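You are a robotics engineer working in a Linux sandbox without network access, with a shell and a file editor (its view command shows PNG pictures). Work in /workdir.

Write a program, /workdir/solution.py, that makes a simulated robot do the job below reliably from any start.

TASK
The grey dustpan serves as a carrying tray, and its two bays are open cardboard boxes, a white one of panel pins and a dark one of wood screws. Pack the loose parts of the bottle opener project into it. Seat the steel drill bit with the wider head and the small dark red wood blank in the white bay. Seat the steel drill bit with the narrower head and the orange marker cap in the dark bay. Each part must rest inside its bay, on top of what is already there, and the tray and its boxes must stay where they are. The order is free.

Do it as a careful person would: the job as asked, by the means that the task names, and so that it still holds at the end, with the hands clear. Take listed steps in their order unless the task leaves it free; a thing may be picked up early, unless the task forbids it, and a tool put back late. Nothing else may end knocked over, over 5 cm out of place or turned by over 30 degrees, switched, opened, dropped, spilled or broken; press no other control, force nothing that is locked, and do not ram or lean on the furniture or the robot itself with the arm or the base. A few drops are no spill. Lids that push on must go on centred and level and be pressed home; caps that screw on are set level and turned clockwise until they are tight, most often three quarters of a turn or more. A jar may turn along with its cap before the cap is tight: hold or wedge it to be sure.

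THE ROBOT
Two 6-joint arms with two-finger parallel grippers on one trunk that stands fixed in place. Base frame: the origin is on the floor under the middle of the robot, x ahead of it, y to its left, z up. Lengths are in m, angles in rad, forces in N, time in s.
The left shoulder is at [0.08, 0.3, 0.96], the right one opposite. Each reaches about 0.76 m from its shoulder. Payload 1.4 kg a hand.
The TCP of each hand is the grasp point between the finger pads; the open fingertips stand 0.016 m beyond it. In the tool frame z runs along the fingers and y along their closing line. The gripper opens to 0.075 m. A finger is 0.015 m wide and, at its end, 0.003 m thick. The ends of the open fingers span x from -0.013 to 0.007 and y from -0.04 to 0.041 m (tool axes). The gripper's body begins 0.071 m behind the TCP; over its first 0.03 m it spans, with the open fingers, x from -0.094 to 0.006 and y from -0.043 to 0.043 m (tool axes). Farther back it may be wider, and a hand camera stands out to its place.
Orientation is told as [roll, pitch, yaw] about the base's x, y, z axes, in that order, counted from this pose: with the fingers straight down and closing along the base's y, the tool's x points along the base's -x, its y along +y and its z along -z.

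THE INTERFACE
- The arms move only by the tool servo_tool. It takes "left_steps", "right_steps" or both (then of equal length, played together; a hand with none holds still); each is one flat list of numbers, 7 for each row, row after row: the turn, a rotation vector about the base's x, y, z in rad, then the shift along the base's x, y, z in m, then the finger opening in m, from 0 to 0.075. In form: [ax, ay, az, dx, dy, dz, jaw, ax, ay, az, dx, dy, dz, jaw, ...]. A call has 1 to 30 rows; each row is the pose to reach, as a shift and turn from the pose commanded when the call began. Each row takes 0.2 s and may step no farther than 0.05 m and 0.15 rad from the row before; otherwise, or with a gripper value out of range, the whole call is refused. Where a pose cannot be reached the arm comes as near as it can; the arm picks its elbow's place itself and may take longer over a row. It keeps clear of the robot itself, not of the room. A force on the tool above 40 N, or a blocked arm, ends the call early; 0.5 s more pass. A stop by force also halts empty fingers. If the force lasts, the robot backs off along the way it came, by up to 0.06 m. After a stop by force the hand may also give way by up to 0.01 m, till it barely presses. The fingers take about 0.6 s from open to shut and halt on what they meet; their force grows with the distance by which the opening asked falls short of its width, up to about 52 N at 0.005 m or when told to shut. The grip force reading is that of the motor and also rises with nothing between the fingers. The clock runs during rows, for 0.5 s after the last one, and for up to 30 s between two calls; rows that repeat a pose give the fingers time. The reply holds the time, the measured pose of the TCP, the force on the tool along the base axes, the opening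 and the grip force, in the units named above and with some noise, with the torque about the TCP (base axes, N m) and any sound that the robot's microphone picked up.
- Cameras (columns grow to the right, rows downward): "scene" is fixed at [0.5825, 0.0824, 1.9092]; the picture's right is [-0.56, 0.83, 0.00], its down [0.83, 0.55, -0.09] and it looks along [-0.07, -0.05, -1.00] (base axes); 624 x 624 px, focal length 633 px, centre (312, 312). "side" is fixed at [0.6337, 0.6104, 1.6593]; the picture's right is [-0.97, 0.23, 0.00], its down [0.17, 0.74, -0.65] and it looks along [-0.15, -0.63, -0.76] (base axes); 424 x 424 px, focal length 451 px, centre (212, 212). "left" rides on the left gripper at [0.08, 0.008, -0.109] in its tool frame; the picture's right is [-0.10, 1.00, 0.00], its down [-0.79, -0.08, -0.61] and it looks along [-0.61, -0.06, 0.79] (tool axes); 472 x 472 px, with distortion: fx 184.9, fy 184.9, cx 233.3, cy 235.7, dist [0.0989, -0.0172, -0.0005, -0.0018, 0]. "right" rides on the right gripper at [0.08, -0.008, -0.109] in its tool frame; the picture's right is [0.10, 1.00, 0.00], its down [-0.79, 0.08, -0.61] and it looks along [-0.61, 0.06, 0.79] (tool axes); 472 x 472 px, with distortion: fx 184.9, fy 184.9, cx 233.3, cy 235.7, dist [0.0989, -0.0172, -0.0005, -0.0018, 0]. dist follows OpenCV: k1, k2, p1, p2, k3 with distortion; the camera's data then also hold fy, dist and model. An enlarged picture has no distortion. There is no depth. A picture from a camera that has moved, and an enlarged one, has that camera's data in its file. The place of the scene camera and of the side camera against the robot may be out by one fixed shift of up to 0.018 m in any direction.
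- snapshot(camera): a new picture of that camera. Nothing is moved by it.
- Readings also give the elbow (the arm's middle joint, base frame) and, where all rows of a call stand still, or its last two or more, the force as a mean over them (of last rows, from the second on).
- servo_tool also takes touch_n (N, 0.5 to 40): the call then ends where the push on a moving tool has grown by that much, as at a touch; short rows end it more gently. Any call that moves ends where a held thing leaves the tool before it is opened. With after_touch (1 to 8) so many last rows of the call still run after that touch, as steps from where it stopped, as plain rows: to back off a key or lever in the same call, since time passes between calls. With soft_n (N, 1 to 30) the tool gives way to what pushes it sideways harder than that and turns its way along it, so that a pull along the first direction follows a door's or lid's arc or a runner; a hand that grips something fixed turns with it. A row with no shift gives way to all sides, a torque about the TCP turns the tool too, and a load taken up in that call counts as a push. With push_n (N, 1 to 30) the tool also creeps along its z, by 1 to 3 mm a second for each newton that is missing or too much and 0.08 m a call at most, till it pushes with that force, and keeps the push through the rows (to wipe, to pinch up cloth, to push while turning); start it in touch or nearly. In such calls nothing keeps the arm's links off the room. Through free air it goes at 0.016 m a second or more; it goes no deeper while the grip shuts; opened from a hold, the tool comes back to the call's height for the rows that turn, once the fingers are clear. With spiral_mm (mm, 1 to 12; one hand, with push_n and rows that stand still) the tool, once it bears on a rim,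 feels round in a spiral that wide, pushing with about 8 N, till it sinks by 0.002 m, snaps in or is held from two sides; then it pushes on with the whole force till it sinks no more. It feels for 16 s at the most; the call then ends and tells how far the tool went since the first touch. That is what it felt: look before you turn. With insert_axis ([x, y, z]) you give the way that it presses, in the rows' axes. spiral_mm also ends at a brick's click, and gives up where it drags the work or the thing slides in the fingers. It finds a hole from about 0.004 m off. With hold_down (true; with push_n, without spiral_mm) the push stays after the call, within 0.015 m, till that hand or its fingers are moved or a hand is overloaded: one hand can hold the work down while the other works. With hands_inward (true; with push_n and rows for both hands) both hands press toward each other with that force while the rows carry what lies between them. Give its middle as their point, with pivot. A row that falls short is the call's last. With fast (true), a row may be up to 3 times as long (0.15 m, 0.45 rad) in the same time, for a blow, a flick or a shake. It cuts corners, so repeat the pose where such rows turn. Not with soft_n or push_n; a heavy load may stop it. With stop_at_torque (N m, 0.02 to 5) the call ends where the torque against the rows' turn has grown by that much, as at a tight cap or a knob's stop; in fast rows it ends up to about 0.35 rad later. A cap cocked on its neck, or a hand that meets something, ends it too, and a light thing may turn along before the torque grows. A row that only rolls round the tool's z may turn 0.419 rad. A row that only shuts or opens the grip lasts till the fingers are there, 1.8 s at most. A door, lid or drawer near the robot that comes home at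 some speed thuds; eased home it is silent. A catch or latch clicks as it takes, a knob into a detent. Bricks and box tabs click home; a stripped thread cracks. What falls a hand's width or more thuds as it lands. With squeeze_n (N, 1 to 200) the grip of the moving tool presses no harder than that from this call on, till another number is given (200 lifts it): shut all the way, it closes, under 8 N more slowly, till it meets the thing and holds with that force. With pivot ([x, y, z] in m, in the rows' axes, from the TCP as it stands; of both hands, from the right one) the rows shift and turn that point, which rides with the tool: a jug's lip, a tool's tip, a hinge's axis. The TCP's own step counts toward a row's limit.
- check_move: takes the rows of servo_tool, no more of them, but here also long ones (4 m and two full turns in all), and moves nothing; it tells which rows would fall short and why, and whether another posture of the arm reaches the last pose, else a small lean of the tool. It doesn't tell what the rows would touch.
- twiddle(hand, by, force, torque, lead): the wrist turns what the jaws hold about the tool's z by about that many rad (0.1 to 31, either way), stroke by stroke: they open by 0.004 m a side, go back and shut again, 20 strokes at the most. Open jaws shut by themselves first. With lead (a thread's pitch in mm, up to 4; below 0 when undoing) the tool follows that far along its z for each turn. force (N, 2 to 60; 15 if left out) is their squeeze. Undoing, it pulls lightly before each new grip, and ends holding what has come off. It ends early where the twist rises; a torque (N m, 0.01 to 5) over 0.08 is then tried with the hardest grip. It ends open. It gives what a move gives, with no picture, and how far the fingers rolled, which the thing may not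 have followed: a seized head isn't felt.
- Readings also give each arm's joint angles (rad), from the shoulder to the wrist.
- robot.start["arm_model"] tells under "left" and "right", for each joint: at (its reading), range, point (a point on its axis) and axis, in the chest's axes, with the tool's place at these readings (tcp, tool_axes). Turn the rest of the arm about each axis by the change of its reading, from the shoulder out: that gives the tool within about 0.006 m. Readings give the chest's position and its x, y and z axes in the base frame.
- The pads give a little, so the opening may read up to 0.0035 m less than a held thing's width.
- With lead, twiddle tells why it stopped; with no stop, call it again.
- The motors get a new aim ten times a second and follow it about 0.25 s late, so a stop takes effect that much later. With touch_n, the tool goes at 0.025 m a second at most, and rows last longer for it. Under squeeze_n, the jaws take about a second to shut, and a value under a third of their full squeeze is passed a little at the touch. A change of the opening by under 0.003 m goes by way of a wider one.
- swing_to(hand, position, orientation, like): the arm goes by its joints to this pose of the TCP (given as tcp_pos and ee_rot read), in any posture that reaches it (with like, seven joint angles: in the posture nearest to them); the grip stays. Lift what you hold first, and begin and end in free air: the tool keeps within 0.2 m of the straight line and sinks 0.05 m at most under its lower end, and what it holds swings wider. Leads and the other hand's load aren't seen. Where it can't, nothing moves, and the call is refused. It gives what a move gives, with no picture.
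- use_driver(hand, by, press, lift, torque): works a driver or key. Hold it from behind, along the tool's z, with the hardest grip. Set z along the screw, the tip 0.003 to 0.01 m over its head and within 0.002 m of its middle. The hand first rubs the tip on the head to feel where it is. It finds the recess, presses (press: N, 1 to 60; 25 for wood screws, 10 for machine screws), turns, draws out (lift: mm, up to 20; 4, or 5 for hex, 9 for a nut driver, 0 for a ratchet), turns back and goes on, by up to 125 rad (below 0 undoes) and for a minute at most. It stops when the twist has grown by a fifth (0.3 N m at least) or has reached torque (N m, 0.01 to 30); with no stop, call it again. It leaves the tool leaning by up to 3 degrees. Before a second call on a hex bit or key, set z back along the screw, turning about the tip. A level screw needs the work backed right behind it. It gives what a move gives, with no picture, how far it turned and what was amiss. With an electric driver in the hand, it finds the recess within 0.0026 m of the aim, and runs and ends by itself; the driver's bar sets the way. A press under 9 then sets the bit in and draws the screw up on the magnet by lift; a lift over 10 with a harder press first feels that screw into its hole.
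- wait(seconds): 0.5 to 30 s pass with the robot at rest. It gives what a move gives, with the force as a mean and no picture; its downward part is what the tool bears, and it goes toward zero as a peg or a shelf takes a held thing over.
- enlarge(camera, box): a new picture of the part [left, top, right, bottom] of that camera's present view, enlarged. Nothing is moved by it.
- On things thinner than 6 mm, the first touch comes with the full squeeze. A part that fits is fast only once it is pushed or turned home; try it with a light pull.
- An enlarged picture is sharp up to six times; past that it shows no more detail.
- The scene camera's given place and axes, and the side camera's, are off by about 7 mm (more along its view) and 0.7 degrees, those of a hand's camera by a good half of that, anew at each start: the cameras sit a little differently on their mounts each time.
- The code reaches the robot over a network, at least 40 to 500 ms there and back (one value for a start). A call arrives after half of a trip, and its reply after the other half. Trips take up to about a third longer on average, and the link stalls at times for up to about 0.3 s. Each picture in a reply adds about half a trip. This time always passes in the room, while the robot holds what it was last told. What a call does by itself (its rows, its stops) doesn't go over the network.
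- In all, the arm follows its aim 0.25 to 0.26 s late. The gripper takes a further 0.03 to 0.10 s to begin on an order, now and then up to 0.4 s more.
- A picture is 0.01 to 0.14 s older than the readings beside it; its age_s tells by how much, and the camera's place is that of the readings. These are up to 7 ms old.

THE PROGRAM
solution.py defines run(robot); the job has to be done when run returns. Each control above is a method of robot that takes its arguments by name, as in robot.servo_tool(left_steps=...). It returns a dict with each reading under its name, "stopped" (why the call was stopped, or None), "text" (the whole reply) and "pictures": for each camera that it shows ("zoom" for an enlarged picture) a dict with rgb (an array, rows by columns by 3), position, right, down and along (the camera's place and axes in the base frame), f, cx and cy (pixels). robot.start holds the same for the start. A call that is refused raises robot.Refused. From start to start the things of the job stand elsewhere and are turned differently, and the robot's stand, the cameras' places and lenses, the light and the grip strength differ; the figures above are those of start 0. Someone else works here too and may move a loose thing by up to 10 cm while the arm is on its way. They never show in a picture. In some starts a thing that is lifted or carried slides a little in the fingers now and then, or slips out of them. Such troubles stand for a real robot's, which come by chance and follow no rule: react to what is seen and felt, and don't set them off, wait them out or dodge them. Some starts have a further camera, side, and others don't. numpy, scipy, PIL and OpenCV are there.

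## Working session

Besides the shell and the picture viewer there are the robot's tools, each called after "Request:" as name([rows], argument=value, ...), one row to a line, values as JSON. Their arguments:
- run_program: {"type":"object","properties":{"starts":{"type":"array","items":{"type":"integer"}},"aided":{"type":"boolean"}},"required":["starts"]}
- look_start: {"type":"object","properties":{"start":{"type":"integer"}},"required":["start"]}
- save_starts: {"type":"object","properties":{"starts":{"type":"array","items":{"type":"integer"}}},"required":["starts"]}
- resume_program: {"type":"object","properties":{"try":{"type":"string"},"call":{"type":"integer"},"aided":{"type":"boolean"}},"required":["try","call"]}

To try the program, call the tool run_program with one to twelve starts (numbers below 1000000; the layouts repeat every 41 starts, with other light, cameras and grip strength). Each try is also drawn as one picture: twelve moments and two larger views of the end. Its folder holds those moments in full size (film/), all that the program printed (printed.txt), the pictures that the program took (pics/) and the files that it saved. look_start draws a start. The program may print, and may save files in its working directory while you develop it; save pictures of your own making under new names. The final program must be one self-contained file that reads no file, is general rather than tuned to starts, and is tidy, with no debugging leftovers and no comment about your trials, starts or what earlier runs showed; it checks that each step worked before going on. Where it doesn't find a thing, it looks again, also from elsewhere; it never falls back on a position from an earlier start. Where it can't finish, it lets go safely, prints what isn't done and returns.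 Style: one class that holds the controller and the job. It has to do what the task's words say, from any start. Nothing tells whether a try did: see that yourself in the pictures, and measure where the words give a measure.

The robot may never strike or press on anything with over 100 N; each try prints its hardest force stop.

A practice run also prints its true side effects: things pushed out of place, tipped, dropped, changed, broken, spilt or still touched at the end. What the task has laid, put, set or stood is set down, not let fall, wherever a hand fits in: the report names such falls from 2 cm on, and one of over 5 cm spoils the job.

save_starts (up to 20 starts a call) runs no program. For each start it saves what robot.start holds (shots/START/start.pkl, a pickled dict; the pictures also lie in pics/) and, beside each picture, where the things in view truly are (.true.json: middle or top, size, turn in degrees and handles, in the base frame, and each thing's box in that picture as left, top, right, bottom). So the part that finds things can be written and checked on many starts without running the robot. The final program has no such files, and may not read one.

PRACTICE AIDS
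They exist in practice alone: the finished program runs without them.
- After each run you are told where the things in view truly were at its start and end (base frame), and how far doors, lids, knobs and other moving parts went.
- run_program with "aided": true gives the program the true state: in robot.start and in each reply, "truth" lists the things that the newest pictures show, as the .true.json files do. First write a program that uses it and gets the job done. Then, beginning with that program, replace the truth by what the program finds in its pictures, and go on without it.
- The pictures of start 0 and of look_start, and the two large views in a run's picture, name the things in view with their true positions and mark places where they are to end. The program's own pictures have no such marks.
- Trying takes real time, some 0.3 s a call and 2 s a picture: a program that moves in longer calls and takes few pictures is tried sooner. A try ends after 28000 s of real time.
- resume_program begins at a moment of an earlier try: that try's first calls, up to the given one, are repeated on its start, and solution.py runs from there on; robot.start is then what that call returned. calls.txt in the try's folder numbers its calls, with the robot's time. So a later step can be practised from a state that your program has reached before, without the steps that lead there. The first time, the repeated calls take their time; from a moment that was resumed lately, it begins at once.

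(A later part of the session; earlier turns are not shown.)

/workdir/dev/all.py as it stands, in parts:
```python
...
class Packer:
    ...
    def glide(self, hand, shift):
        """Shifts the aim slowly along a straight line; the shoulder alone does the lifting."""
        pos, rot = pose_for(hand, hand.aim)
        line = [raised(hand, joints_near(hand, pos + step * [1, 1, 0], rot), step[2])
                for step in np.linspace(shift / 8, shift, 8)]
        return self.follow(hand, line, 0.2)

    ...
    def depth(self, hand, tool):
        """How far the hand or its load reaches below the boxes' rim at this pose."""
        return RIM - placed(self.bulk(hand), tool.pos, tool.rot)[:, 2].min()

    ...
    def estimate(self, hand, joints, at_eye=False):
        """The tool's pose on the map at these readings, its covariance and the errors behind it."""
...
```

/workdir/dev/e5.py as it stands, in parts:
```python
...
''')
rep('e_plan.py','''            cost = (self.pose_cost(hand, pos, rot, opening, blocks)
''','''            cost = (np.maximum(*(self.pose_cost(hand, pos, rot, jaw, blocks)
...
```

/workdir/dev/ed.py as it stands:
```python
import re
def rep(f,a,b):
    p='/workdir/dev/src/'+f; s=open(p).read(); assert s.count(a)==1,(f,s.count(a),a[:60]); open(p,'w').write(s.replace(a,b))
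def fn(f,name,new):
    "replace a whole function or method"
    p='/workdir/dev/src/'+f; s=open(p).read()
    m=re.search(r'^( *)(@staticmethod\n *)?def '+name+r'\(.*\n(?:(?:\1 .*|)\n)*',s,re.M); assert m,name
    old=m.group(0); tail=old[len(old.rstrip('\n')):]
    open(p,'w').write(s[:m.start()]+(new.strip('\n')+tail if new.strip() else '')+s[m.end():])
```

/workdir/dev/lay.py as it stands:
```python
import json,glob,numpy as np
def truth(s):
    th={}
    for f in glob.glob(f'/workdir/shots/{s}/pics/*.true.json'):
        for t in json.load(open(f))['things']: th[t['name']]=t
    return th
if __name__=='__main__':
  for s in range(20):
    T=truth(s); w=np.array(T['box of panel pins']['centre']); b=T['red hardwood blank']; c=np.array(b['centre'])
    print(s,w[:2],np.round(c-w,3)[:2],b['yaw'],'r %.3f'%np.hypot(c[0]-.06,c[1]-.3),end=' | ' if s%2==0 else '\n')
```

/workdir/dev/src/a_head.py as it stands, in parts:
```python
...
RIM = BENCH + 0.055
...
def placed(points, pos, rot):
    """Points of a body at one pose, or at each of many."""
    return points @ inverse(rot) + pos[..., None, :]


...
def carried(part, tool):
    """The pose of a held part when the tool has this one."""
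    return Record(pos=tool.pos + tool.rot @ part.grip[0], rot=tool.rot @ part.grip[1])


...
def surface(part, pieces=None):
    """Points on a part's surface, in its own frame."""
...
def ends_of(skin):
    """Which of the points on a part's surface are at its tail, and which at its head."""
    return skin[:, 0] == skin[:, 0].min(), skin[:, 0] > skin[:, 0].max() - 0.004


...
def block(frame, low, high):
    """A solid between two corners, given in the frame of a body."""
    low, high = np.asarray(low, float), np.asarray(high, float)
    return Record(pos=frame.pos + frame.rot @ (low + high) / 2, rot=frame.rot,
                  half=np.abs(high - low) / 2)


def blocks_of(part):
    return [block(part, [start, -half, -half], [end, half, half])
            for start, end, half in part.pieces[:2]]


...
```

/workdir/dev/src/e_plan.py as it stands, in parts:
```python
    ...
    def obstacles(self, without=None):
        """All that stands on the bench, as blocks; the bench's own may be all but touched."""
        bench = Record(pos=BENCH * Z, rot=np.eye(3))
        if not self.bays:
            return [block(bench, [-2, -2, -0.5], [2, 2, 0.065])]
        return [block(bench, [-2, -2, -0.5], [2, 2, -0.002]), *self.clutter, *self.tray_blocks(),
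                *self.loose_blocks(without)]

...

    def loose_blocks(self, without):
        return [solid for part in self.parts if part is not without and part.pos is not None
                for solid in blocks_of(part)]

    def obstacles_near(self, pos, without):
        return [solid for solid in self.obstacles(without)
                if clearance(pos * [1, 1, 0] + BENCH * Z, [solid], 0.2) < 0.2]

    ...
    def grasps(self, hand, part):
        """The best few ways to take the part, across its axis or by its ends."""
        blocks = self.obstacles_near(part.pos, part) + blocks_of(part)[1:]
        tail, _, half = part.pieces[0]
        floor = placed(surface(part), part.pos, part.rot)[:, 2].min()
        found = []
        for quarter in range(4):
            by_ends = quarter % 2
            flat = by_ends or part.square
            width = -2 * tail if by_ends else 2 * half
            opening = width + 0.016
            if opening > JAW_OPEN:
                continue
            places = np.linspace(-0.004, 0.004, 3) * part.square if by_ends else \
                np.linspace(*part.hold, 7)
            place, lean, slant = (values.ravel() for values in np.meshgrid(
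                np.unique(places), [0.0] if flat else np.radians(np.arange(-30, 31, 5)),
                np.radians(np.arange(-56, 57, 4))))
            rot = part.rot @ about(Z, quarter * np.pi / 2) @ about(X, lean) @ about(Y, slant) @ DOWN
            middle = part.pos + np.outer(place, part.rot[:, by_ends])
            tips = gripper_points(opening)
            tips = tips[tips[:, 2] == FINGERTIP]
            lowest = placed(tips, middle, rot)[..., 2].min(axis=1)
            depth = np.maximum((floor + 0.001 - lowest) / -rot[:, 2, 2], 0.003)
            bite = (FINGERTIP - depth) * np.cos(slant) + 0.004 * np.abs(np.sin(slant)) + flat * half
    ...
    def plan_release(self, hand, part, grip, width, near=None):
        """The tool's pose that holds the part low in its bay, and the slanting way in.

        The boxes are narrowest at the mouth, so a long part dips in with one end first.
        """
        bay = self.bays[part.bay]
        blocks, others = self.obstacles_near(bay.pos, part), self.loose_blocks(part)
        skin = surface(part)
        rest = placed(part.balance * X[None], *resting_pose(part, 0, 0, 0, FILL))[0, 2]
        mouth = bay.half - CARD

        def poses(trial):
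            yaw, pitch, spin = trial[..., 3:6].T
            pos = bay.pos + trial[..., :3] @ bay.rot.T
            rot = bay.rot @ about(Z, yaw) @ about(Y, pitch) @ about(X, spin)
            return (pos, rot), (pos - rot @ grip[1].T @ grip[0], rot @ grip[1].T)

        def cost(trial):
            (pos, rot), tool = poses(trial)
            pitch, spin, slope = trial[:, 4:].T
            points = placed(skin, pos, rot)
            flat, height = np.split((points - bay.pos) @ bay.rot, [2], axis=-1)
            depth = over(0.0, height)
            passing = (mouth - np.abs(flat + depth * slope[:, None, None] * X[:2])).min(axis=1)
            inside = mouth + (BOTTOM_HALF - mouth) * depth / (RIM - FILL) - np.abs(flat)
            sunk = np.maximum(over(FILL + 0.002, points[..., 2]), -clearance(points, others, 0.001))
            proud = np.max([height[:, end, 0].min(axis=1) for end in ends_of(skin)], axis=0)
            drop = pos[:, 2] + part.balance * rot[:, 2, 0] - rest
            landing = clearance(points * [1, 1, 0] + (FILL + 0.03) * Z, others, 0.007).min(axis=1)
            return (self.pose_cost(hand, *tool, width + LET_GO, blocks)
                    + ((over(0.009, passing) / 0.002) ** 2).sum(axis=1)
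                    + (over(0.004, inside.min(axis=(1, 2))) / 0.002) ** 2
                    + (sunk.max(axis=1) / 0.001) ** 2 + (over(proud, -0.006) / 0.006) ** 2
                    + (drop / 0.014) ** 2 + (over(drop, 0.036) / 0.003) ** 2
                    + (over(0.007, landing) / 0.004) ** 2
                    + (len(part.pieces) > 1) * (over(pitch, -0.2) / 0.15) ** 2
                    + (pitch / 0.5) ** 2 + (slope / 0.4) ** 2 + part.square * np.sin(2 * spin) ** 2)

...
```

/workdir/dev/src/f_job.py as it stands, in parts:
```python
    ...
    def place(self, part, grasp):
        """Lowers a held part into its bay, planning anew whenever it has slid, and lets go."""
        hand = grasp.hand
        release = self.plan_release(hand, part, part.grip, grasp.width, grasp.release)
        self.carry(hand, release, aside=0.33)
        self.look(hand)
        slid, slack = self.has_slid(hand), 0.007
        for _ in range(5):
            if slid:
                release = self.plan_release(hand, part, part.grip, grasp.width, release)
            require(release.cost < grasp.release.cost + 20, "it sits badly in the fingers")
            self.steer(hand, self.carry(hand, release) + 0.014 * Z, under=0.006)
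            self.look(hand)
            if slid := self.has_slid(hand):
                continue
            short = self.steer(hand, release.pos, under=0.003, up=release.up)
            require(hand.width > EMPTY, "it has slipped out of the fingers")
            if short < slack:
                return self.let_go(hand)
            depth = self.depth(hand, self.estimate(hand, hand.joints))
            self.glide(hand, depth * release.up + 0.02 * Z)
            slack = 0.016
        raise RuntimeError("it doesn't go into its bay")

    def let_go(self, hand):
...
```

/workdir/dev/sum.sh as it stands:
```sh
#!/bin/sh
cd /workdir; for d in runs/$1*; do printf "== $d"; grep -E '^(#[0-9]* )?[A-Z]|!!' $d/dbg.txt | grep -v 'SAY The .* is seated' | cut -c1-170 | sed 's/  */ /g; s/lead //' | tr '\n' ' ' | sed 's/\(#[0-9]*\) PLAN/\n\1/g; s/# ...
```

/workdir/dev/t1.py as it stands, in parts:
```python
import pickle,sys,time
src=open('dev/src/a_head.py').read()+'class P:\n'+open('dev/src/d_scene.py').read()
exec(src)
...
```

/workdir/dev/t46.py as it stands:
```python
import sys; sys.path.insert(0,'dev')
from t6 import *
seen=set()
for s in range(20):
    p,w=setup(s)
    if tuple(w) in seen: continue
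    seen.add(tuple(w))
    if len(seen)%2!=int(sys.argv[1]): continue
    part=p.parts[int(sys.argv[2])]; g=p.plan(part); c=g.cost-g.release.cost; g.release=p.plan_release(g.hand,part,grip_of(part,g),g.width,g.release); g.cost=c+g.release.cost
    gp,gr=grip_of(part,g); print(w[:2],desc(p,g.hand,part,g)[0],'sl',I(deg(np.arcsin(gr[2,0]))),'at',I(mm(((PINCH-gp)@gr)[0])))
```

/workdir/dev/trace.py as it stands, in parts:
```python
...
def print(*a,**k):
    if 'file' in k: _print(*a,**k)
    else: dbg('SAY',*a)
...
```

```bash
cd /workdir/dev && python - <<'E'
from ed import *
fn('e_plan.py','loose_blocks','''
    def loose_blocks(self, without):
        return [block(part, [start, -half, -half], [end, half, half])
                for part in self.parts if part is not without and part.pos is not None
                for start, end, half in part.pieces[:2]]
''')
fn('a_head.py','blocks_of','')
rep('e_plan.py','''        blocks = self.obstacles_near(part.pos, part) + blocks_of(part)[1:]
''','''        head = [block(part, [start + 0.0025, -half, -half], [end, half, half])
                for start, end, half in part.pieces[1:2]]
        blocks = self.obstacles_near(part.pos, part) + head
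''')
fn('a_head.py','ends_of','''
def end_heights(part, pos, rot):
    """How far the lowest points of a part's tail and of its head are above the boxes' rim."""
    skin = surface(part)
    heights = placed(skin, pos, rot)[..., 2] - RIM
    ends = skin[:, 0] == skin[:, 0].min(), skin[:, 0] > skin[:, 0].max() - 0.004
    return np.array([heights[..., end].min(axis=-1) for end in ends])
''')
rep('e_plan.py',"proud = np.max([height[:, end, 0].min(axis=1) for end in ends_of(skin)], axis=0)","proud = end_heights(part, pos, rot).max(axis=0)")
rep('f_job.py','''        skin = surface(part)
        heights = placed(skin, pose.pos, pose.rot)[:, 2]
        return len(part.pieces) == 1 or max(heights[end].min() for end in ends_of(skin)) < RIM - 0.006
''','''        return len(part.pieces) == 1 or end_heights(part, pose.pos, pose.rot).max() < -0.006
''')
rep('f_job.py','''            depth = self.depth(hand, self.estimate(hand, hand.joints))
            self.glide(hand, depth * release.up + 0.02 * Z)
            slack = 0.016
        raise RuntimeError("it doesn't go into its bay")
''','''            self.back_out(hand, release)
            slack = 0.016
        raise RuntimeError("it doesn't go into its bay")

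    def back_out(self, hand, release):
        """Lifts a part that has met the rim, and shifts the release away from the end that did."""
        tool = self.estimate(hand, hand.joints)
        pose = carried(hand.load, tool)
        tail, head = np.abs(end_heights(hand.load, pose.pos, pose.rot))
        release.pos = release.pos + 0.004 * np.sign(head - tail) * pose.rot[:, 0] * [1, 1, 0]
        self.glide(hand, self.depth(hand, tool) * release.up + 0.02 * Z)
''')
E
cd ..; export OMP_NUM_THREADS=1; (python dev/t46.py 0 0 > /tmp/a.txt & python dev/t46.py 1 0 > /tmp/b.txt; wait); sort /tmp/a.txt /tmp/b.txt; (python dev/t46.py 0 2 > /tmp/a.txt & python dev/t46.py 1 2 > /tmp/b.txt; wait); sort /tmp/a.txt /tmp/b.txt
```

```text
[ 0.57 -0.05] wide r10 gc 7 t36 grip [-4 15] [41 90 -138] | rc 4 [-8 -6 -20] [18 -29 5] s0.22 [53 115 -188] marg [8 8] room 7 drop 21 sl [-32] at [6]
[ 0.62 -0.05] wide l10 gc 4 t30 grip [2 5] [56 92 -18] | rc 15 [0 0 -2] [-6 -9 -42] s0.00 [52 62 -134] marg [3 9] room 4 drop 33 sl [-40] at [-4]
[ 0.67 -0.05] wide l10 gc 6 t42 grip [6 1] [57 66 -19] | rc 20 [0 -10 5] [10 -4 -48] s-0.11 [39 36 -117] marg [3 8] room 3 drop 38 sl [-52] at [-10]
[0.52 0.1 ] wide l10 gc 1 t6 grip [-12 6] [93 121 -43] | rc 5 [7 -6 -15] [164 -28 8] s-0.23 [57 135 162] marg [8 9] room 5 drop 26 sl [-16] at [9]
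[0.57 0.05] wide l10 gc 4 t30 grip [2 5] [116 69 -34] | rc 6 [-6 -7 -15] [14 -28 -32] s0.22 [49 100 -111] marg [8 9] room 4 drop 26 sl [-40] at [-4]
[0.62 0.  ] wide l10 gc 4 t30 grip [2 5] [71 86 -26] | rc 10 [-4 -6 -3] [16 -21 -47] s0.29 [48 69 -120] marg [6 8] room 4 drop 36 sl [-40] at [-4]
[0.62 0.05] wide l10 gc 2 t23 grip [-4 9] [56 106 -38] | rc 9 [-5 -6 -5] [17 -23 -39] s0.30 [49 81 -119] marg [7 8] room 4 drop 34 sl [-32] at [2]
[0.67 0.05] wide l10 gc 4 t33 grip [2 10] [52 86 -46] | rc 11 [-4 -6 -3] [16 -21 -35] s0.29 [45 63 -132] marg [6 8] room 4 drop 36 sl [-40] at [-2]
[ 0.57 -0.05] narr r10 gc 1 t20 grip [-7 14] [59 110 -28] | rc 5 [-6 -2 -19] [14 -29 -15] s0.27 [55 127 -160] marg [8 11] room 4 drop 23 sl [-24] at [7]
[ 0.62 -0.05] narr r10 gc 1 t36 grip [-6 16] [84 68 -26] | rc 5 [6 -7 -19] [170 -30 31] s-0.29 [50 104 140] marg [8 9] room 4 drop 24 sl [-40] at [8]
[ 0.67 -0.05] narr r10 gc 4 t41 grip [-5 19] [58 69 -29] | rc 7 [5 -10 -14] [175 -30 47] s-0.31 [46 88 165] marg [8 9] room 4 drop 28 sl [-44] at [10]
[0.52 0.1 ] narr r10 gc 0 t16 grip [-7 13] [57 122 -58] | rc 5 [-6 -2 -16] [16 -28 -14] s0.28 [52 128 -184] marg [8 9] room 4 drop 26 sl [-20] at [6]
[0.57 0.05] narr r10 gc 1 t24 grip [-7 14] [59 106 -47] | rc 4 [-7 -2 -20] [17 -29 -21] s0.29 [52 119 -181] marg [8 9] room 5 drop 23 sl [-28] at [7]
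[0.62 0.  ] narr r10 gc 1 t32 grip [-6 16] [57 90 -35] | rc 5 [-6 -4 -18] [16 -30 -30] s0.28 [48 109 -184] marg [9 8] room 4 drop 25 sl [-36] at [8]
[0.62 0.05] narr r10 gc 2 t32 grip [-12 20] [49 96 -44] | rc 7 [5 -12 -15] [176 -30 40] s-0.30 [48 90 143] marg [8 8] room 4 drop 27 sl [-36] at [15]
[0.67 0.05] narr r10 gc 6 t45 grip [-5 20] [58 63 -42] | rc 10 [4 -7 -10] [169 -26 52] s-0.34 [46 73 146] marg [7 8] room 3 drop 32 sl [-48] at [11]
```

```bash
cd /workdir/dev && python - <<'E'
from ed import *
rep('e_plan.py','''            places = np.linspace(-0.004, 0.004, 3) * part.square if by_ends else \\
                np.linspace(*part.hold, 7)
''','''            first, last = np.array([-0.004, 0.004]) * part.square if by_ends else part.hold
''')
rep('e_plan.py','''                np.unique(places), [0.0] if flat''','''                np.linspace(first, last, int((last - first) / 0.003) + 1),
                [0.0] if flat''')
E
cd ..; export OMP_NUM_THREADS=1; time (python dev/t46.py 0 0 > /tmp/a.txt & python dev/t46.py 1 0 > /tmp/b.txt; wait); sort /tmp/a.txt /tmp/b.txt; dev/mk.sh dev/trace.py; python - <<'E'
import sys; sys.path.insert(0,'dev')
from lay import truth
for s in range(20): T=truth(s); print(s,T['box of panel pins']['centre'][:2],T['red hardwood blank']['centre'][:2],end='; ')
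E
```

```text
[ 0.57 -0.05] wide l10 gc 3 t30 grip [-2 7] [103 72 -15] | rc 10 [-5 -6 -5] [16 -23 -46] s0.31 [49 75 -109] marg [6 9] room 4 drop 35 sl [-40] at [-1]
[ 0.62 -0.05] wide l10 gc 3 t28 grip [-2 10] [48 100 -24] | rc 14 [0 0 -4] [-6 -9 -32] s0.01 [52 63 -132] marg [3 9] room 4 drop 30 sl [-36] at [1]
[ 0.67 -0.05] wide l10 gc 6 t39 grip [5 6] [49 75 -29] | rc 21 [0 -1 4] [-8 -4 -40] s0.06 [45 41 -140] marg [3 7] room 3 drop 37 sl [-48] at [-6]
[0.52 0.1 ] wide l10 gc 1 t6 grip [-12 6] [93 121 -43] | rc 5 [7 -6 -15] [164 -28 8] s-0.23 [57 135 162] marg [8 9] room 5 drop 26 sl [-16] at [9]
[0.57 0.05] wide l10 gc 3 t30 grip [-2 7] [118 69 -34] | rc 5 [-7 -8 -17] [14 -28 -32] s0.22 [48 101 -111] marg [8 9] room 4 drop 25 sl [-40] at [-1]
[0.62 0.  ] wide l10 gc 3 t30 grip [-2 7] [75 85 -27] | rc 10 [-4 -6 -4] [16 -22 -48] s0.30 [49 69 -122] marg [6 9] room 4 drop 36 sl [-40] at [-1]
[0.62 0.05] wide l10 gc 3 t30 grip [-2 7] [82 83 -36] | rc 8 [-6 -6 -8] [16 -25 -42] s0.26 [48 83 -122] marg [7 8] room 4 drop 32 sl [-40] at [-1]
[0.67 0.05] wide l10 gc 4 t33 grip [1 10] [54 86 -46] | rc 11 [-4 -6 -3] [16 -21 -35] s0.30 [44 64 -133] marg [6 8] room 4 drop 36 sl [-40] at [-1]
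0 [0.67, 0.05] [0.674, 0.327]; 1 [0.62, -0.05] [0.597, 0.193]; 2 [0.57, 0.05] [0.507, 0.314]; 3 [0.52, 0.1] [0.698, 0.268]; 4 [0.62, 0.0] [0.583, 0.267]; 5 [0.62, 0.0] [0.648, 0.305]; 6 [0.62, 0.05] [0.677, 0.355]; 7 [0.67, -0.05] [0.555, 0.103]; 8 [0.52, 0.1] [0.662, 0.23]; 9 [0.57, 0.05] [0.651, 0.212]; 10 [0.57, 0.05] [0.69, 0.232]; 11 [0.62, 0.0] [0.607, 0.264]; 12 [0.62, -0.05] [0.726, 0.238]; 13 [0.57, 0.05] [0.704, 0.174]; 14 [0.57, -0.05] [0.543, 0.251]; 15 [0.62, 0.0] [0.768, 0.184]; 16 [0.62, 0.0] [0.684, 0.258]; 17 [0.57, -0.05] [0.697, 0.139]; 18 [0.62, 0.0] [0.714, 0.274]; 19 [0.62, 0.0] [0.733, 0.13]; 
real	0m4.012s
user	0m7.201s
sys	0m0.177s
```

Request:
run_program(starts=[89,130,94,96,97,99], aided=true)

```text
start 89: the program ran to its end; ended at 310 s after 249 calls; force stops 0; side effects: none; picture: runs/021_start89/film.png
truly, at the start (base frame, m): 35 mm Forstner bit middle [0.638, 0.108, 0.912], turned -90.0 degrees; box of panel pins middle [0.67, -0.05, 0.93], turned -90.0 degrees; red hardwood blank middle [0.555, 0.103, 0.91], turned -64.0 degrees; 20 mm Forstner bit middle [0.683, -0.281, 0.908], turned -90.0 degrees; box of wood screws middle [0.67, -0.163, 0.93], turned -90.0 degrees; orange marker cap middle [0.571, -0.306, 0.906], turned 0.0 degrees; wax tin middle [0.682, 0.35, 0.916], turned -90.0 degrees; black marker cap middle [0.632, -0.474, 0.907], turned -167.0 degrees; wax tin lid middle [0.682, 0.35, 0.931], turned -90.0 degrees; dustpan middle [0.632, -0.101, 0.932], turned 0.0 degrees; black marker middle [0.646, -0.532, 0.906], turned -167.0 degrees; cotton rag middle [0.695, 0.558, 0.901], its own corners [[0.582, 0.647, 0.901], [0.604, 0.451, 0.901], [0.801, 0.472, 0.901], [0.779, 0.668, 0.901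]], 100% lying open; top tool unit drawer middle [0.759, -0.41, 0.779], slid to 0.0 (shut 0.0, open 0.475); left finish cupboard door middle [0.561, 0.409, 0.511], turned to 0.0 degrees (shut 0.0, open 108.0)
truly, at the end (base frame, m): 35 mm Forstner bit middle [0.685, -0.058, 0.943], turned 161.0 degrees; box of panel pins middle [0.669, -0.052, 0.93], turned -90.0 degrees; red hardwood blank middle [0.659, -0.07, 0.917], turned -85.0 degrees; 20 mm Forstner bit middle [0.69, -0.165, 0.915], turned -5.0 degrees; box of wood screws middle [0.67, -0.164, 0.93], turned -89.0 degrees; orange marker cap middle [0.677, -0.161, 0.914], turned -4.0 degrees; black marker cap middle [0.632, -0.474, 0.907], turned -167.0 degrees; wax tin lid middle [0.682, 0.35, 0.931], turned -90.0 degrees; black marker middle [0.646, -0.532, 0.906], turned -167.0 degrees; wax tin middle [0.682, 0.35, 0.916], turned -90.0 degrees
truly, parts that move: top tool unit drawer slides from 0 (shut) to 475 (open) mm: 0 at the start, 0 to 0 on the way, 0 at the end; left finish cupboard door turns from 0 (shut) to 108 (open) degrees: 0 at the start, 0 to 0 on the way, 0 at the end; second tool unit drawer slides from 0 (shut) to 475 (open) mm: 0 at the start, 0 to 0 on the way, 0 at the end; right finish cupboard door turns from 0 (shut) to 108 (open) degrees: 0 at the start, 0 to 0 on the way, 0 at the end

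start 130: the program ran to its end; ended at 308 s after 230 calls; force stops 0; side effects: none; picture: runs/021_start130/film.png
truly, at the start (base frame, m): 35 mm Forstner bit middle [0.638, 0.108, 0.912], turned -90.0 degrees; box of panel pins middle [0.67, -0.05, 0.93], turned -90.0 degrees; red hardwood blank middle [0.555, 0.103, 0.91], turned -64.0 degrees; 20 mm Forstner bit middle [0.683, -0.281, 0.908], turned -90.0 degrees; box of wood screws middle [0.67, -0.163, 0.93], turned -90.0 degrees; orange marker cap middle [0.571, -0.306, 0.906], turned 0.0 degrees; wax tin middle [0.682, 0.35, 0.916], turned -90.0 degrees; black marker cap middle [0.632, -0.474, 0.907], turned -167.0 degrees; wax tin lid middle [0.682, 0.35, 0.931], turned -90.0 degrees; dustpan middle [0.632, -0.101, 0.932], turned 0.0 degrees; black marker middle [0.646, -0.532, 0.906], turned -167.0 degrees; cotton rag middle [0.695, 0.558, 0.901], its own corners [[0.582, 0.647, 0.901], [0.604, 0.451, 0.901], [0.801, 0.472, 0.901], [0.779, 0.668, 0.901]], 100% lying open; top tool unit drawer middle [0.759, -0.41, 0.779], slid to 0.0 (shut 0.0, open 0.475); left finish cupboard door middle [0.561, 0.409, 0.511], turned to 0.0 degrees (shut 0.0, open 108.0)
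truly, at the end (base frame, m): 35 mm Forstner bit middle [0.687, -0.059, 0.942], turned 173.0 degrees; box of panel pins middle [0.67, -0.052, 0.93], turned -90.0 degrees; red hardwood blank middle [0.665, -0.072, 0.918], turned -91.0 degrees; 20 mm Forstner bit middle [0.692, -0.164, 0.915], turned -6.0 degrees; box of wood screws middle [0.67, -0.164, 0.93], turned -90.0 degrees; orange marker cap middle [0.655, -0.157, 0.913], turned 175.0 degrees; black marker cap middle [0.632, -0.474, 0.907], turned -167.0 degrees; wax tin lid middle [0.682, 0.35, 0.931], turned -90.0 degrees; black marker middle [0.646, -0.532, 0.906], turned -167.0 degrees; wax tin middle [0.682, 0.35, 0.916], turned -90.0 degrees
truly, parts that move: top tool unit drawer slides from 0 (shut) to 475 (open) mm: 0 at the start, 0 to 0 on the way, 0 at the end; left finish cupboard door turns from 0 (shut) to 108 (open) degrees: 0 at the start, 0 to 0 on the way, 0 at the end; second tool unit drawer slides from 0 (shut) to 475 (open) mm: 0 at the start, 0 to 0 on the way, 0 at the end; right finish cupboard door turns from 0 (shut) to 108 (open) degrees: 0 at the start, 0 to 0 on the way, 0 at the end

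start 94: the program ran to its end; ended at 450 s after 288 calls; force stops 0; side effects: none; picture: runs/021_start94/film.png
truly, at the start (base frame, m): 35 mm Forstner bit middle [0.588, 0.108, 0.912], turned -90.0 degrees; box of panel pins middle [0.62, -0.05, 0.93], turned -90.0 degrees; red hardwood blank middle [0.726, 0.238, 0.91], turned 179.0 degrees; 20 mm Forstner bit middle [0.633, -0.281, 0.908], turned -90.0 degrees; box of wood screws middle [0.62, -0.163, 0.93], turned -90.0 degrees; orange marker cap middle [0.521, -0.306, 0.906], turned 0.0 degrees; wax tin middle [0.632, 0.35, 0.916], turned -90.0 degrees; wax tin lid middle [0.632, 0.35, 0.931], turned -90.0 degrees; black marker cap middle [0.582, -0.474, 0.907], turned -167.0 degrees; dustpan middle [0.582, -0.101, 0.932], turned 0.0 degrees; black marker middle [0.596, -0.532, 0.906], turned -167.0 degrees; top tool unit drawer middle [0.709, -0.41, 0.779], slid to 0.0 (shut 0.0, open 0.475); cotton rag middle [0.645, 0.558, 0.901], its own corners [[0.532, 0.647, 0.901], [0.554, 0.451, 0.901], [0.751, 0.472, 0.901], [0.729, 0.668, 0.901]], 100% lying open; left finish cupboard door middle [0.511, 0.409, 0.511], turned to 0.0 degrees (shut 0.0, open 108.0); second tool unit drawer middle [0.709, -0.41, 0.635], slid to 0.0 (shut 0.0, open 0.475); battery charger middle [0.842, -0.32, 0.92], turned -90.0 degrees
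truly, at the end (base frame, m): 35 mm Forstner bit middle [0.628, -0.057, 0.919], turned -38.0 degrees; box of panel pins middle [0.621, -0.05, 0.93], turned -91.0 degrees; red hardwood blank middle [0.636, -0.064, 0.93], turned 89.0 degrees; 20 mm Forstner bit middle [0.625, -0.157, 0.914], turned 156.0 degrees; box of wood screws middle [0.62, -0.163, 0.93], turned -90.0 degrees; orange marker cap middle [0.646, -0.167, 0.913], turned -180.0 degrees; black marker cap middle [0.582, -0.474, 0.907], turned -167.0 degrees; wax tin lid middle [0.632, 0.35, 0.931], turned -90.0 degrees; wax tin middle [0.632, 0.35, 0.916], turned -90.0 degrees; black marker middle [0.596, -0.532, 0.906], turned -167.0 degrees; cotton rag middle [0.645, 0.558, 0.901], its own corners [[0.532, 0.647, 0.901], [0.554, 0.451, 0.901], [0.751, 0.472, 0.901], [0.729, 0.668, 0.901]], 100% lying open; dustpan middle [0.582, -0.101, 0.932], turned 0.0 degrees
truly, parts that move: top tool unit drawer slides from 0 (shut) to 475 (open) mm: 0 at the start, 0 to 0 on the way, 0 at the end; left finish cupboard door turns from 0 (shut) to 108 (open) degrees: 0 at the start, 0 to 0 on the way, 0 at the end; second tool unit drawer slides from 0 (shut) to 475 (open) mm: 0 at the start, 0 to 0 on the way, 0 at the end

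start 96: the program crashed; ended at 272 s after 174 calls; force stops 0; side effects: none; picture: runs/021_start96/film.png
truly, at the start (base frame, m): 35 mm Forstner bit middle [0.538, 0.108, 0.912], turned -90.0 degrees; box of panel pins middle [0.57, -0.05, 0.93], turned -90.0 degrees; red hardwood blank middle [0.543, 0.251, 0.91], turned -148.0 degrees; 20 mm Forstner bit middle [0.583, -0.281, 0.908], turned -90.0 degrees; box of wood screws middle [0.57, -0.163, 0.93], turned -90.0 degrees; orange marker cap middle [0.471, -0.306, 0.906], turned 0.0 degrees; wax tin middle [0.582, 0.35, 0.916], turned -90.0 degrees; black marker cap middle [0.532, -0.474, 0.907], turned -167.0 degrees; wax tin lid middle [0.582, 0.35, 0.931], turned -90.0 degrees; dustpan middle [0.532, -0.101, 0.932], turned 0.0 degrees; black marker middle [0.546, -0.532, 0.906], turned -167.0 degrees; top tool unit drawer middle [0.659, -0.41, 0.779], slid to 0.0 (shut 0.0, open 0.475); cotton rag middle [0.595, 0.558, 0.901], its own corners [[0.482, 0.647, 0.901], [0.504, 0.451, 0.901], [0.701, 0.472, 0.901], [0.679, 0.668, 0.901]], 100% lying open; left finish cupboard door middle [0.461, 0.409, 0.511], turned to 0.0 degrees (shut 0.0, open 108.0); second tool unit drawer middle [0.659, -0.41, 0.635], slid to 0.0 (shut 0.0, open 0.475)
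truly, at the end (base frame, m): 35 mm Forstner bit middle [0.591, -0.056, 0.919], turned -21.0 degrees; box of panel pins middle [0.571, -0.05, 0.93], turned -90.0 degrees; red hardwood blank middle [0.56, -0.069, 0.918], turned 97.0 degrees; 20 mm Forstner bit middle [0.57, -0.169, 0.915], turned -167.0 degrees; box of wood screws middle [0.57, -0.163, 0.93], turned -90.0 degrees; orange marker cap middle [0.471, -0.306, 0.906], turned 0.0 degrees; black marker cap middle [0.532, -0.474, 0.907], turned -167.0 degrees; wax tin lid middle [0.582, 0.35, 0.931], turned -90.0 degrees; wax tin middle [0.582, 0.35, 0.916], turned -90.0 degrees; black marker middle [0.546, -0.532, 0.906], turned -167.0 degrees; cotton rag middle [0.595, 0.558, 0.901], its own corners [[0.482, 0.647, 0.901], [0.504, 0.451, 0.901], [0.701, 0.472, 0.901], [0.679, 0.668, 0.901]], 100% lying open; dustpan middle [0.532, -0.101, 0.932], turned 0.0 degrees; top tool unit drawer middle [0.659, -0.41, 0.779], slid to 0.0 (shut 0.0, open 0.475)
truly, parts that move: top tool unit drawer slides from 0 (shut) to 475 (open) mm: 0 at the start, 0 to 0 on the way, 0 at the end; left finish cupboard door turns from 0 (shut) to 108 (open) degrees: 0 at the start, 0 to 0 on the way, 0 at the end; second tool unit drawer slides from 0 (shut) to 475 (open) mm: 0 at the start, 0 to 0 on the way, 0 at the end; right finish cupboard door turns from 0 (shut) to 108 (open) degrees: 0 at the start, 0 to 0 on the way, 0 at the end
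solution.py:1651: RuntimeWarning: invalid value encountered in arccos
  g=Packer.plan(s,part,*a); dbg(s.n(),'PLAN',part.name[:4],s.tr(part),*([g.hand.name[0],'w%d'%mm(g.width),'%.0f %.0f'%(g.cost-g.release.cost,g.release.cost),'tilt',I(deg(np.arccos(-g.rot[2,2]))),I(mm(g.release.place[:3])),I(deg(g.release.place[3:6]))] if g else [])); return g
Traceback (most recent call last):
  File "solution.py", line 1667, in run
    try: globals().get('Faulty',Traced)(R).run()
         ~~~~~~~~~~~~~~~~~~~~~~~~~~~~~~~~~~~~~^^
  File "solution.py", line 1369, in run
    self.attempt(partial(self.pack, part), part.name)
    ~~~~~~~~~~~~^^^^^^^^^^^^^^^^^^^^^^^^^^^^^^^^^^^^^
  File "solution.py", line 1380, in attempt
    step()
    ~~~~^^
  File "solution.py", line 1470, in pack
    grasp = self.plan(part)
  File "solution.py", line 1651, in plan
    g=Packer.plan(s,part,*a); dbg(s.n(),'PLAN',part.name[:4],s.tr(part),*([g.hand.name[0],'w%d'%mm(g.width),'%.0f %.0f'%(g.cost-g.release.cost,g.release.cost),'tilt',I(deg(np.arccos(-g.rot[2,2]))),I(mm(g.release.place[:3])),I(deg(g.release.place[3:6]))] if g else [])); return g
                                                                                                                                                                      ~^^^^^^^^^^^^^^^^^^^^^^^^^^^^^
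  File "solution.py", line 1619, in <lambda>
    I=lambda v:'['+' '.join('%d'%round(x) for x in np.ravel(v))+']'
                   ~~~~~~~~^^^^^^^^^^^^^^^^^^^^^^^^^^^^^^^^^^^^
  File "solution.py", line 1619, in <genexpr>
    I=lambda v:'['+' '.join('%d'%round(x) for x in np.ravel(v))+']'
                                 ~~~~~^^^
ValueError: cannot convert float NaN to integer

start 97: the program ran to its end; ended at 356 s after 250 calls; force stops 0; side effects: none; picture: runs/021_start97/film.png
truly, at the start (base frame, m): 35 mm Forstner bit middle [0.588, 0.158, 0.912], turned -90.0 degrees; box of panel pins middle [0.62, 0.0, 0.93], turned -90.0 degrees; red hardwood blank middle [0.768, 0.184, 0.91], turned -76.0 degrees; 20 mm Forstner bit middle [0.633, -0.231, 0.908], turned -90.0 degrees; box of wood screws middle [0.62, -0.113, 0.93], turned -90.0 degrees; orange marker cap middle [0.521, -0.256, 0.906], turned 0.0 degrees; black marker cap middle [0.582, -0.424, 0.907], turned -167.0 degrees; wax tin middle [0.632, 0.4, 0.916], turned -90.0 degrees; wax tin lid middle [0.632, 0.4, 0.931], turned -90.0 degrees; black marker middle [0.596, -0.482, 0.906], turned -167.0 degrees; top tool unit drawer middle [0.709, -0.36, 0.779], slid to 0.0 (shut 0.0, open 0.475); dustpan middle [0.582, -0.051, 0.932], turned 0.0 degrees; cotton rag middle [0.645, 0.608, 0.901], its own corners [[0.532, 0.697, 0.901], [0.554, 0.501, 0.901], [0.751, 0.522, 0.901], [0.729, 0.718, 0.901]], 100% lying open; second tool unit drawer middle [0.709, -0.36, 0.635], slid to 0.0 (shut 0.0, open 0.475); left finish cupboard door middle [0.511, 0.459, 0.511], turned to 0.0 degrees (shut 0.0, open 108.0); right finish cupboard door middle [0.511, 0.121, 0.511], turned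 to 0.0 degrees (shut 0.0, open 108.0)
truly, at the end (base frame, m): 35 mm Forstner bit middle [0.635, -0.009, 0.919], turned -113.0 degrees; box of panel pins middle [0.62, -0.001, 0.93], turned -90.0 degrees; red hardwood blank middle [0.603, -0.013, 0.918], turned -96.0 degrees; 20 mm Forstner bit middle [0.629, -0.107, 0.914], turned 171.0 degrees; box of wood screws middle [0.62, -0.114, 0.93], turned -90.0 degrees; orange marker cap middle [0.626, -0.122, 0.927], turned 100.0 degrees; black marker cap middle [0.582, -0.424, 0.907], turned -167.0 degrees; black marker middle [0.596, -0.482, 0.906], turned -167.0 degrees; wax tin lid middle [0.632, 0.4, 0.931], turned -90.0 degrees; wax tin middle [0.632, 0.4, 0.916], turned -90.0 degrees; cotton rag middle [0.645, 0.608, 0.901], its own corners [[0.532, 0.697, 0.901], [0.554, 0.501, 0.901], [0.751, 0.522, 0.901], [0.729, 0.718, 0.901]], 100% lying open
truly, parts that move: top tool unit drawer slides from 0 (shut) to 475 (open) mm: 0 at the start, 0 to 0 on the way, 0 at the end; second tool unit drawer slides from 0 (shut) to 475 (open) mm: 0 at the start, 0 to 0 on the way, 0 at the end; left finish cupboard door turns from 0 (shut) to 108 (open) degrees: 0 at the start, 0 to 0 on the way, 0 at the end; right finish cupboard door turns from 0 (shut) to 108 (open) degrees: 0 at the start, 0 to 0 on the way, 0 at the end

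start 99: the program ran to its end; ended at 290 s after 236 calls; force stops 0; side effects: none; picture: runs/021_start99/film.png
truly, at the start (base frame, m): 35 mm Forstner bit middle [0.538, 0.108, 0.912], turned -90.0 degrees; box of panel pins middle [0.57, -0.05, 0.93], turned -90.0 degrees; red hardwood blank middle [0.697, 0.139, 0.91], turned -112.0 degrees; 20 mm Forstner bit middle [0.583, -0.281, 0.908], turned -90.0 degrees; box of wood screws middle [0.57, -0.163, 0.93], turned -90.0 degrees; orange marker cap middle [0.471, -0.306, 0.906], turned 0.0 degrees; wax tin middle [0.582, 0.35, 0.916], turned -90.0 degrees; black marker cap middle [0.532, -0.474, 0.907], turned -167.0 degrees; wax tin lid middle [0.582, 0.35, 0.931], turned -90.0 degrees; dustpan middle [0.532, -0.101, 0.932], turned 0.0 degrees; black marker middle [0.546, -0.532, 0.906], turned -167.0 degrees; top tool unit drawer middle [0.659, -0.41, 0.779], slid to 0.0 (shut 0.0, open 0.475); cotton rag middle [0.595, 0.558, 0.901], its own corners [[0.482, 0.647, 0.901], [0.504, 0.451, 0.901], [0.701, 0.472, 0.901], [0.679, 0.668, 0.901]], 100% lying open; left finish cupboard door middle [0.461, 0.409, 0.511], turned to 0.0 degrees (shut 0.0, open 108.0); second tool unit drawer middle [0.659, -0.41, 0.635], slid to 0.0 (shut 0.0, open 0.475)
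truly, at the end (base frame, m): 35 mm Forstner bit middle [0.578, -0.057, 0.919], turned -163.0 degrees; box of panel pins middle [0.57, -0.05, 0.93], turned -90.0 degrees; red hardwood blank middle [0.555, -0.061, 0.922], turned -85.0 degrees; 20 mm Forstner bit middle [0.56, -0.171, 0.915], turned -164.0 degrees; box of wood screws middle [0.57, -0.163, 0.93], turned -90.0 degrees; orange marker cap middle [0.584, -0.16, 0.913], turned 4.0 degrees; black marker cap middle [0.532, -0.474, 0.907], turned -167.0 degrees; wax tin lid middle [0.582, 0.35, 0.931], turned -90.0 degrees; wax tin middle [0.582, 0.35, 0.916], turned -90.0 degrees; black marker middle [0.546, -0.532, 0.906], turned -167.0 degrees; cotton rag middle [0.595, 0.558, 0.901], its own corners [[0.482, 0.647, 0.901], [0.504, 0.451, 0.901], [0.701, 0.472, 0.901], [0.679, 0.668, 0.901]], 100% lying open; dustpan middle [0.532, -0.101, 0.932], turned 0.0 degrees; top tool unit drawer middle [0.659, -0.41, 0.779], slid to 0.0 (shut 0.0, open 0.475)
truly, parts that move: top tool unit drawer slides from 0 (shut) to 475 (open) mm: 0 at the start, 0 to 0 on the way, 0 at the end; left finish cupboard door turns from 0 (shut) to 108 (open) degrees: 0 at the start, 0 to 0 on the way, 0 at the end; second tool unit drawer slides from 0 (shut) to 475 (open) mm: 0 at the start, 0 to 0 on the way, 0 at the end; right finish cupboard door turns from 0 (shut) to 108 (open) degrees: 0 at the start, 0 to 0 on the way, 0 at the end
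```

```bash
cd /workdir && dev/sum.sh 021
```

```text
== runs/021_start130
#42 wide [-32 158 912]t99 l w10 6 20 tilt [39] [0 -2 5] [2 -5 -41] #81 LEAD [6 -2 20] #82 BLOCKED 10 [5.3] [2 -1 6] [12 -6 966]t93 LETGO [12 -6 966]t93 [17 -7 942]t63 SEATED [15 -3 920] [17 -7 942]t63 
#95 wood [-115 153 910]t0 l w56 3 17 tilt [32] [-11 1 1] [170 -4 37] #113 SLID 0.75 3.4 [1] [83 210 1035]t42 #118 NO SIGHT l #119 SLID 0.80 2.9 [2] [6 -6 1017]t40 #124 NO SIGHT l LETGO [5 -14 955]t36 [-5 -20 918]t90 SEATED [-1 -9 918] [-5 -20 918]t90 
#143 narr [13 -117 908]t94 r w10 3 9 tilt [41] [4 -10 -12] [176 -28 50] LETGO [8 4 936]t117 [20 0 915]t94 SEATED [6 5 915] [20 0 915]t94 
#190 mark [-99 -142 906]t90 r w52 3 4 tilt [24] [2 -8 -15] [181 2 26] #209 SLID 0.67 4.6 [25] [15 -206 997]t93 LETGO [12 2 938]t91 [-15 7 913]t90 SEATED [7 2 914] [-15 7 913]t90 CPU 53 
== runs/021_start89
#43 wide [-32 158 912]t99 l w10 6 18 tilt [39] [0 -1 5] [-4 -5 -41] #81 LEAD [3 -3 21] #82 BLOCKED 8 [7.2] [2 0 6] [12 -6 965]t93 #97 LEAD [3 -6 20] #98 BLOCKED 10 [6.5] [2 -1 6] [10 -9 965]t93 LETGO [10 -9 965]t93 [18 -6 943]t63 SEATED [16 -6 920] [18 -6 943]t63 
#111 wood [-115 153 910]t0 r w56 4 12 tilt [48] [-12 4 0] [170 0 13] #142 NO SIGHT r LETGO [-3 -11 950]t14 [-10 -18 917]t0 SEATED [-3 -10 918] [-10 -18 917]t0 
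#159 narr [13 -117 908]t94 r w10 4 7 tilt [41] [4 -11 -14] [176 -28 50] LETGO [11 4 941]t117 [22 -1 915]t94 SEATED [10 5 915] [22 -1 915]t94 
#211 mark [-99 -142 906]t90 r w52 3 3 tilt [24] [2 -11 -16] [183 0 26] #231 SLID 0.80 6.2 [32] [20 -204 995]t92 LETGO [13 2 933]t90 [7 3 914]t90 SEATED [10 1 914] [7 3 914]t90 CPU 54 
== runs/021_start94
#42 wide [-32 158 912]t99 l w10 3 15 tilt [28] [0 2 -4] [-8 -7 -29] #74 LEAD [5 -3 24] #75 BLOCKED 5 [16.5] [3 -3 8] [7 -9 968]t96 #88 LEAD [6 -8 22] #89 BLOCKED 8 [15.7] [3 -3 7] [3 -12 967]t96 LETGO [3 -12 967]t96 [7 -14 944]t60 #99 FOUND wide False [7 -12 942] t66 [7 -14 944]t60 
#102 wide [7 -14 944]t60 r w10 11 17 tilt [34] [1 0 -5] [0 6 5] LETGO [1 -2 953]t76 [8 -7 919]t100 SEATED [1 1 920] [8 -7 919]t100 
#157 wood [105 288 910]t0 l w21 2 10 tilt [52] [-9 -4 -1] [175 15 43] LETGO [4 -11 953]t47 [15 -14 930]t32 SEATED [16 -17 918] [15 -14 930]t32 
#196 narr [13 -118 908]t94 r w10 1 5 tilt [36] [6 -7 -19] [170 -31 30] LETGO [6 9 934]t120 [4 6 915]t94 SEATED [5 7 915] [4 6 915]t94 
#246 mark [-99 -143 906]t90 r w13 0 3 tilt [4] [-2 -10 -20] [177 -7 23] LETGO [12 -2 934]t82 [26 -4 913]t90 SEATED [11 -1 914] [26 -4 913]t90 CPU 68 
== runs/021_start96
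#42 wide [-32 158 912]t99 l w10 3 12 tilt [30] [-4 -7 -3] [7 -25 -44] LETGO [6 -8 947]t112 [18 -6 919]t99 SEATED [5 -4 920] [18 -6 919]t99 
#86 wood [-28 301 910]t0 l w21 1 8 tilt [40] [-12 -6 -5] [181 -8 18] LETGO [8 -15 949]t21 [-11 -19 918]t90 SEATED [6 -12 918] [-11 -19 918]t90 
#125 narr [13 -118 908]t94 r w10 1 5 tilt [20] [-6 -3 -18] [8 -31 -13] LETGO [1 -10 936]t121 [0 -6 915]t94 SEATED [-1 -7 915] [0 -6 915]t94 CPU 49 
== runs/021_start97
#42 wide [-32 158 912]t99 l w10 3 10 tilt [30] [-4 -6 -4] [12 -22 -49] LETGO [9 -7 951]t110 [17 -7 919]t99 SEATED [6 -4 920] [17 -7 919]t99 
#100 wood [147 184 910]t0 l w56 6368 9 tilt [56] [-12 -5 -1] [-13 -2 -3] #100 PULL 12 4.0 [-101 14 0] #114 LEAD [6 1 25] #114 BLOCKED 5 [7.1] [6 1 25]  #120 FOUND wood True [49 199 911] t90 [52 198 910]t0 
#122 wood [52 198 910]t0 l w56 4 9 tilt [48] [-11 -1 -2] [-23 1 -4] LETGO [3 -11 951]t4 [-17 -12 918]t90 SEATED [-20 -12 918] [-17 -12 918]t90 
#166 narr [13 -118 908]t94 r w10 1 6 tilt [36] [5 -11 -16] [175 -29 36] LETGO [12 8 937]t118 [12 7 915]t94 SEATED [11 6 915] [12 7 915]t94 
#212 mark [-99 -143 906]t90 r w52 3 3 tilt [16] [-2 -11 -19] [182 -4 27] #231 SLID 0.63 3.3 [-7] [37 -197 1000]t87 LETGO [10 -4 935]t85 [6 -8 927]t101 SEATED [5 -10 914] [6 -8 927]t101 CPU 60 
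== runs/021_start99
#43 wide [-32 158 912]t99 l w10 2 9 tilt [22] [0 0 -8] [-7 -6 -35] LETGO [3 -1 944]t97 [11 -7 919]t99 SEATED [7 -4 920] [11 -7 919]t99 
#96 wood [127 189 910]t0 l w56 5 9 tilt [52] [-12 -6 -1] [171 3 4] #116 NO SIGHT l 0.10 [-3.8 5.8 -2.3] [0.3 -2.0 1.1] #123 NO SIGHT l LETGO [5 -8 949]t7 [-15 -11 922]t53 SEATED [-13 -11 918] [-15 -11 922]t53 
#145 narr [13 -118 908]t94 r w10 1 4 tilt [20] [-5 1 -20] [11 -28 -16] LETGO [1 -7 932]t116 [-3 -6 915]t94 SEATED [-1 -6 915] [-3 -6 915]t94 
#198 mark [-99 -143 906]t90 r w13 0 2 tilt [4] [-1 -7 -22] [-2 4 -14] LETGO [12 2 929]t89 [14 3 913]t90 SEATED [10 2 914] [14 3 913]t90 CPU 53 
```

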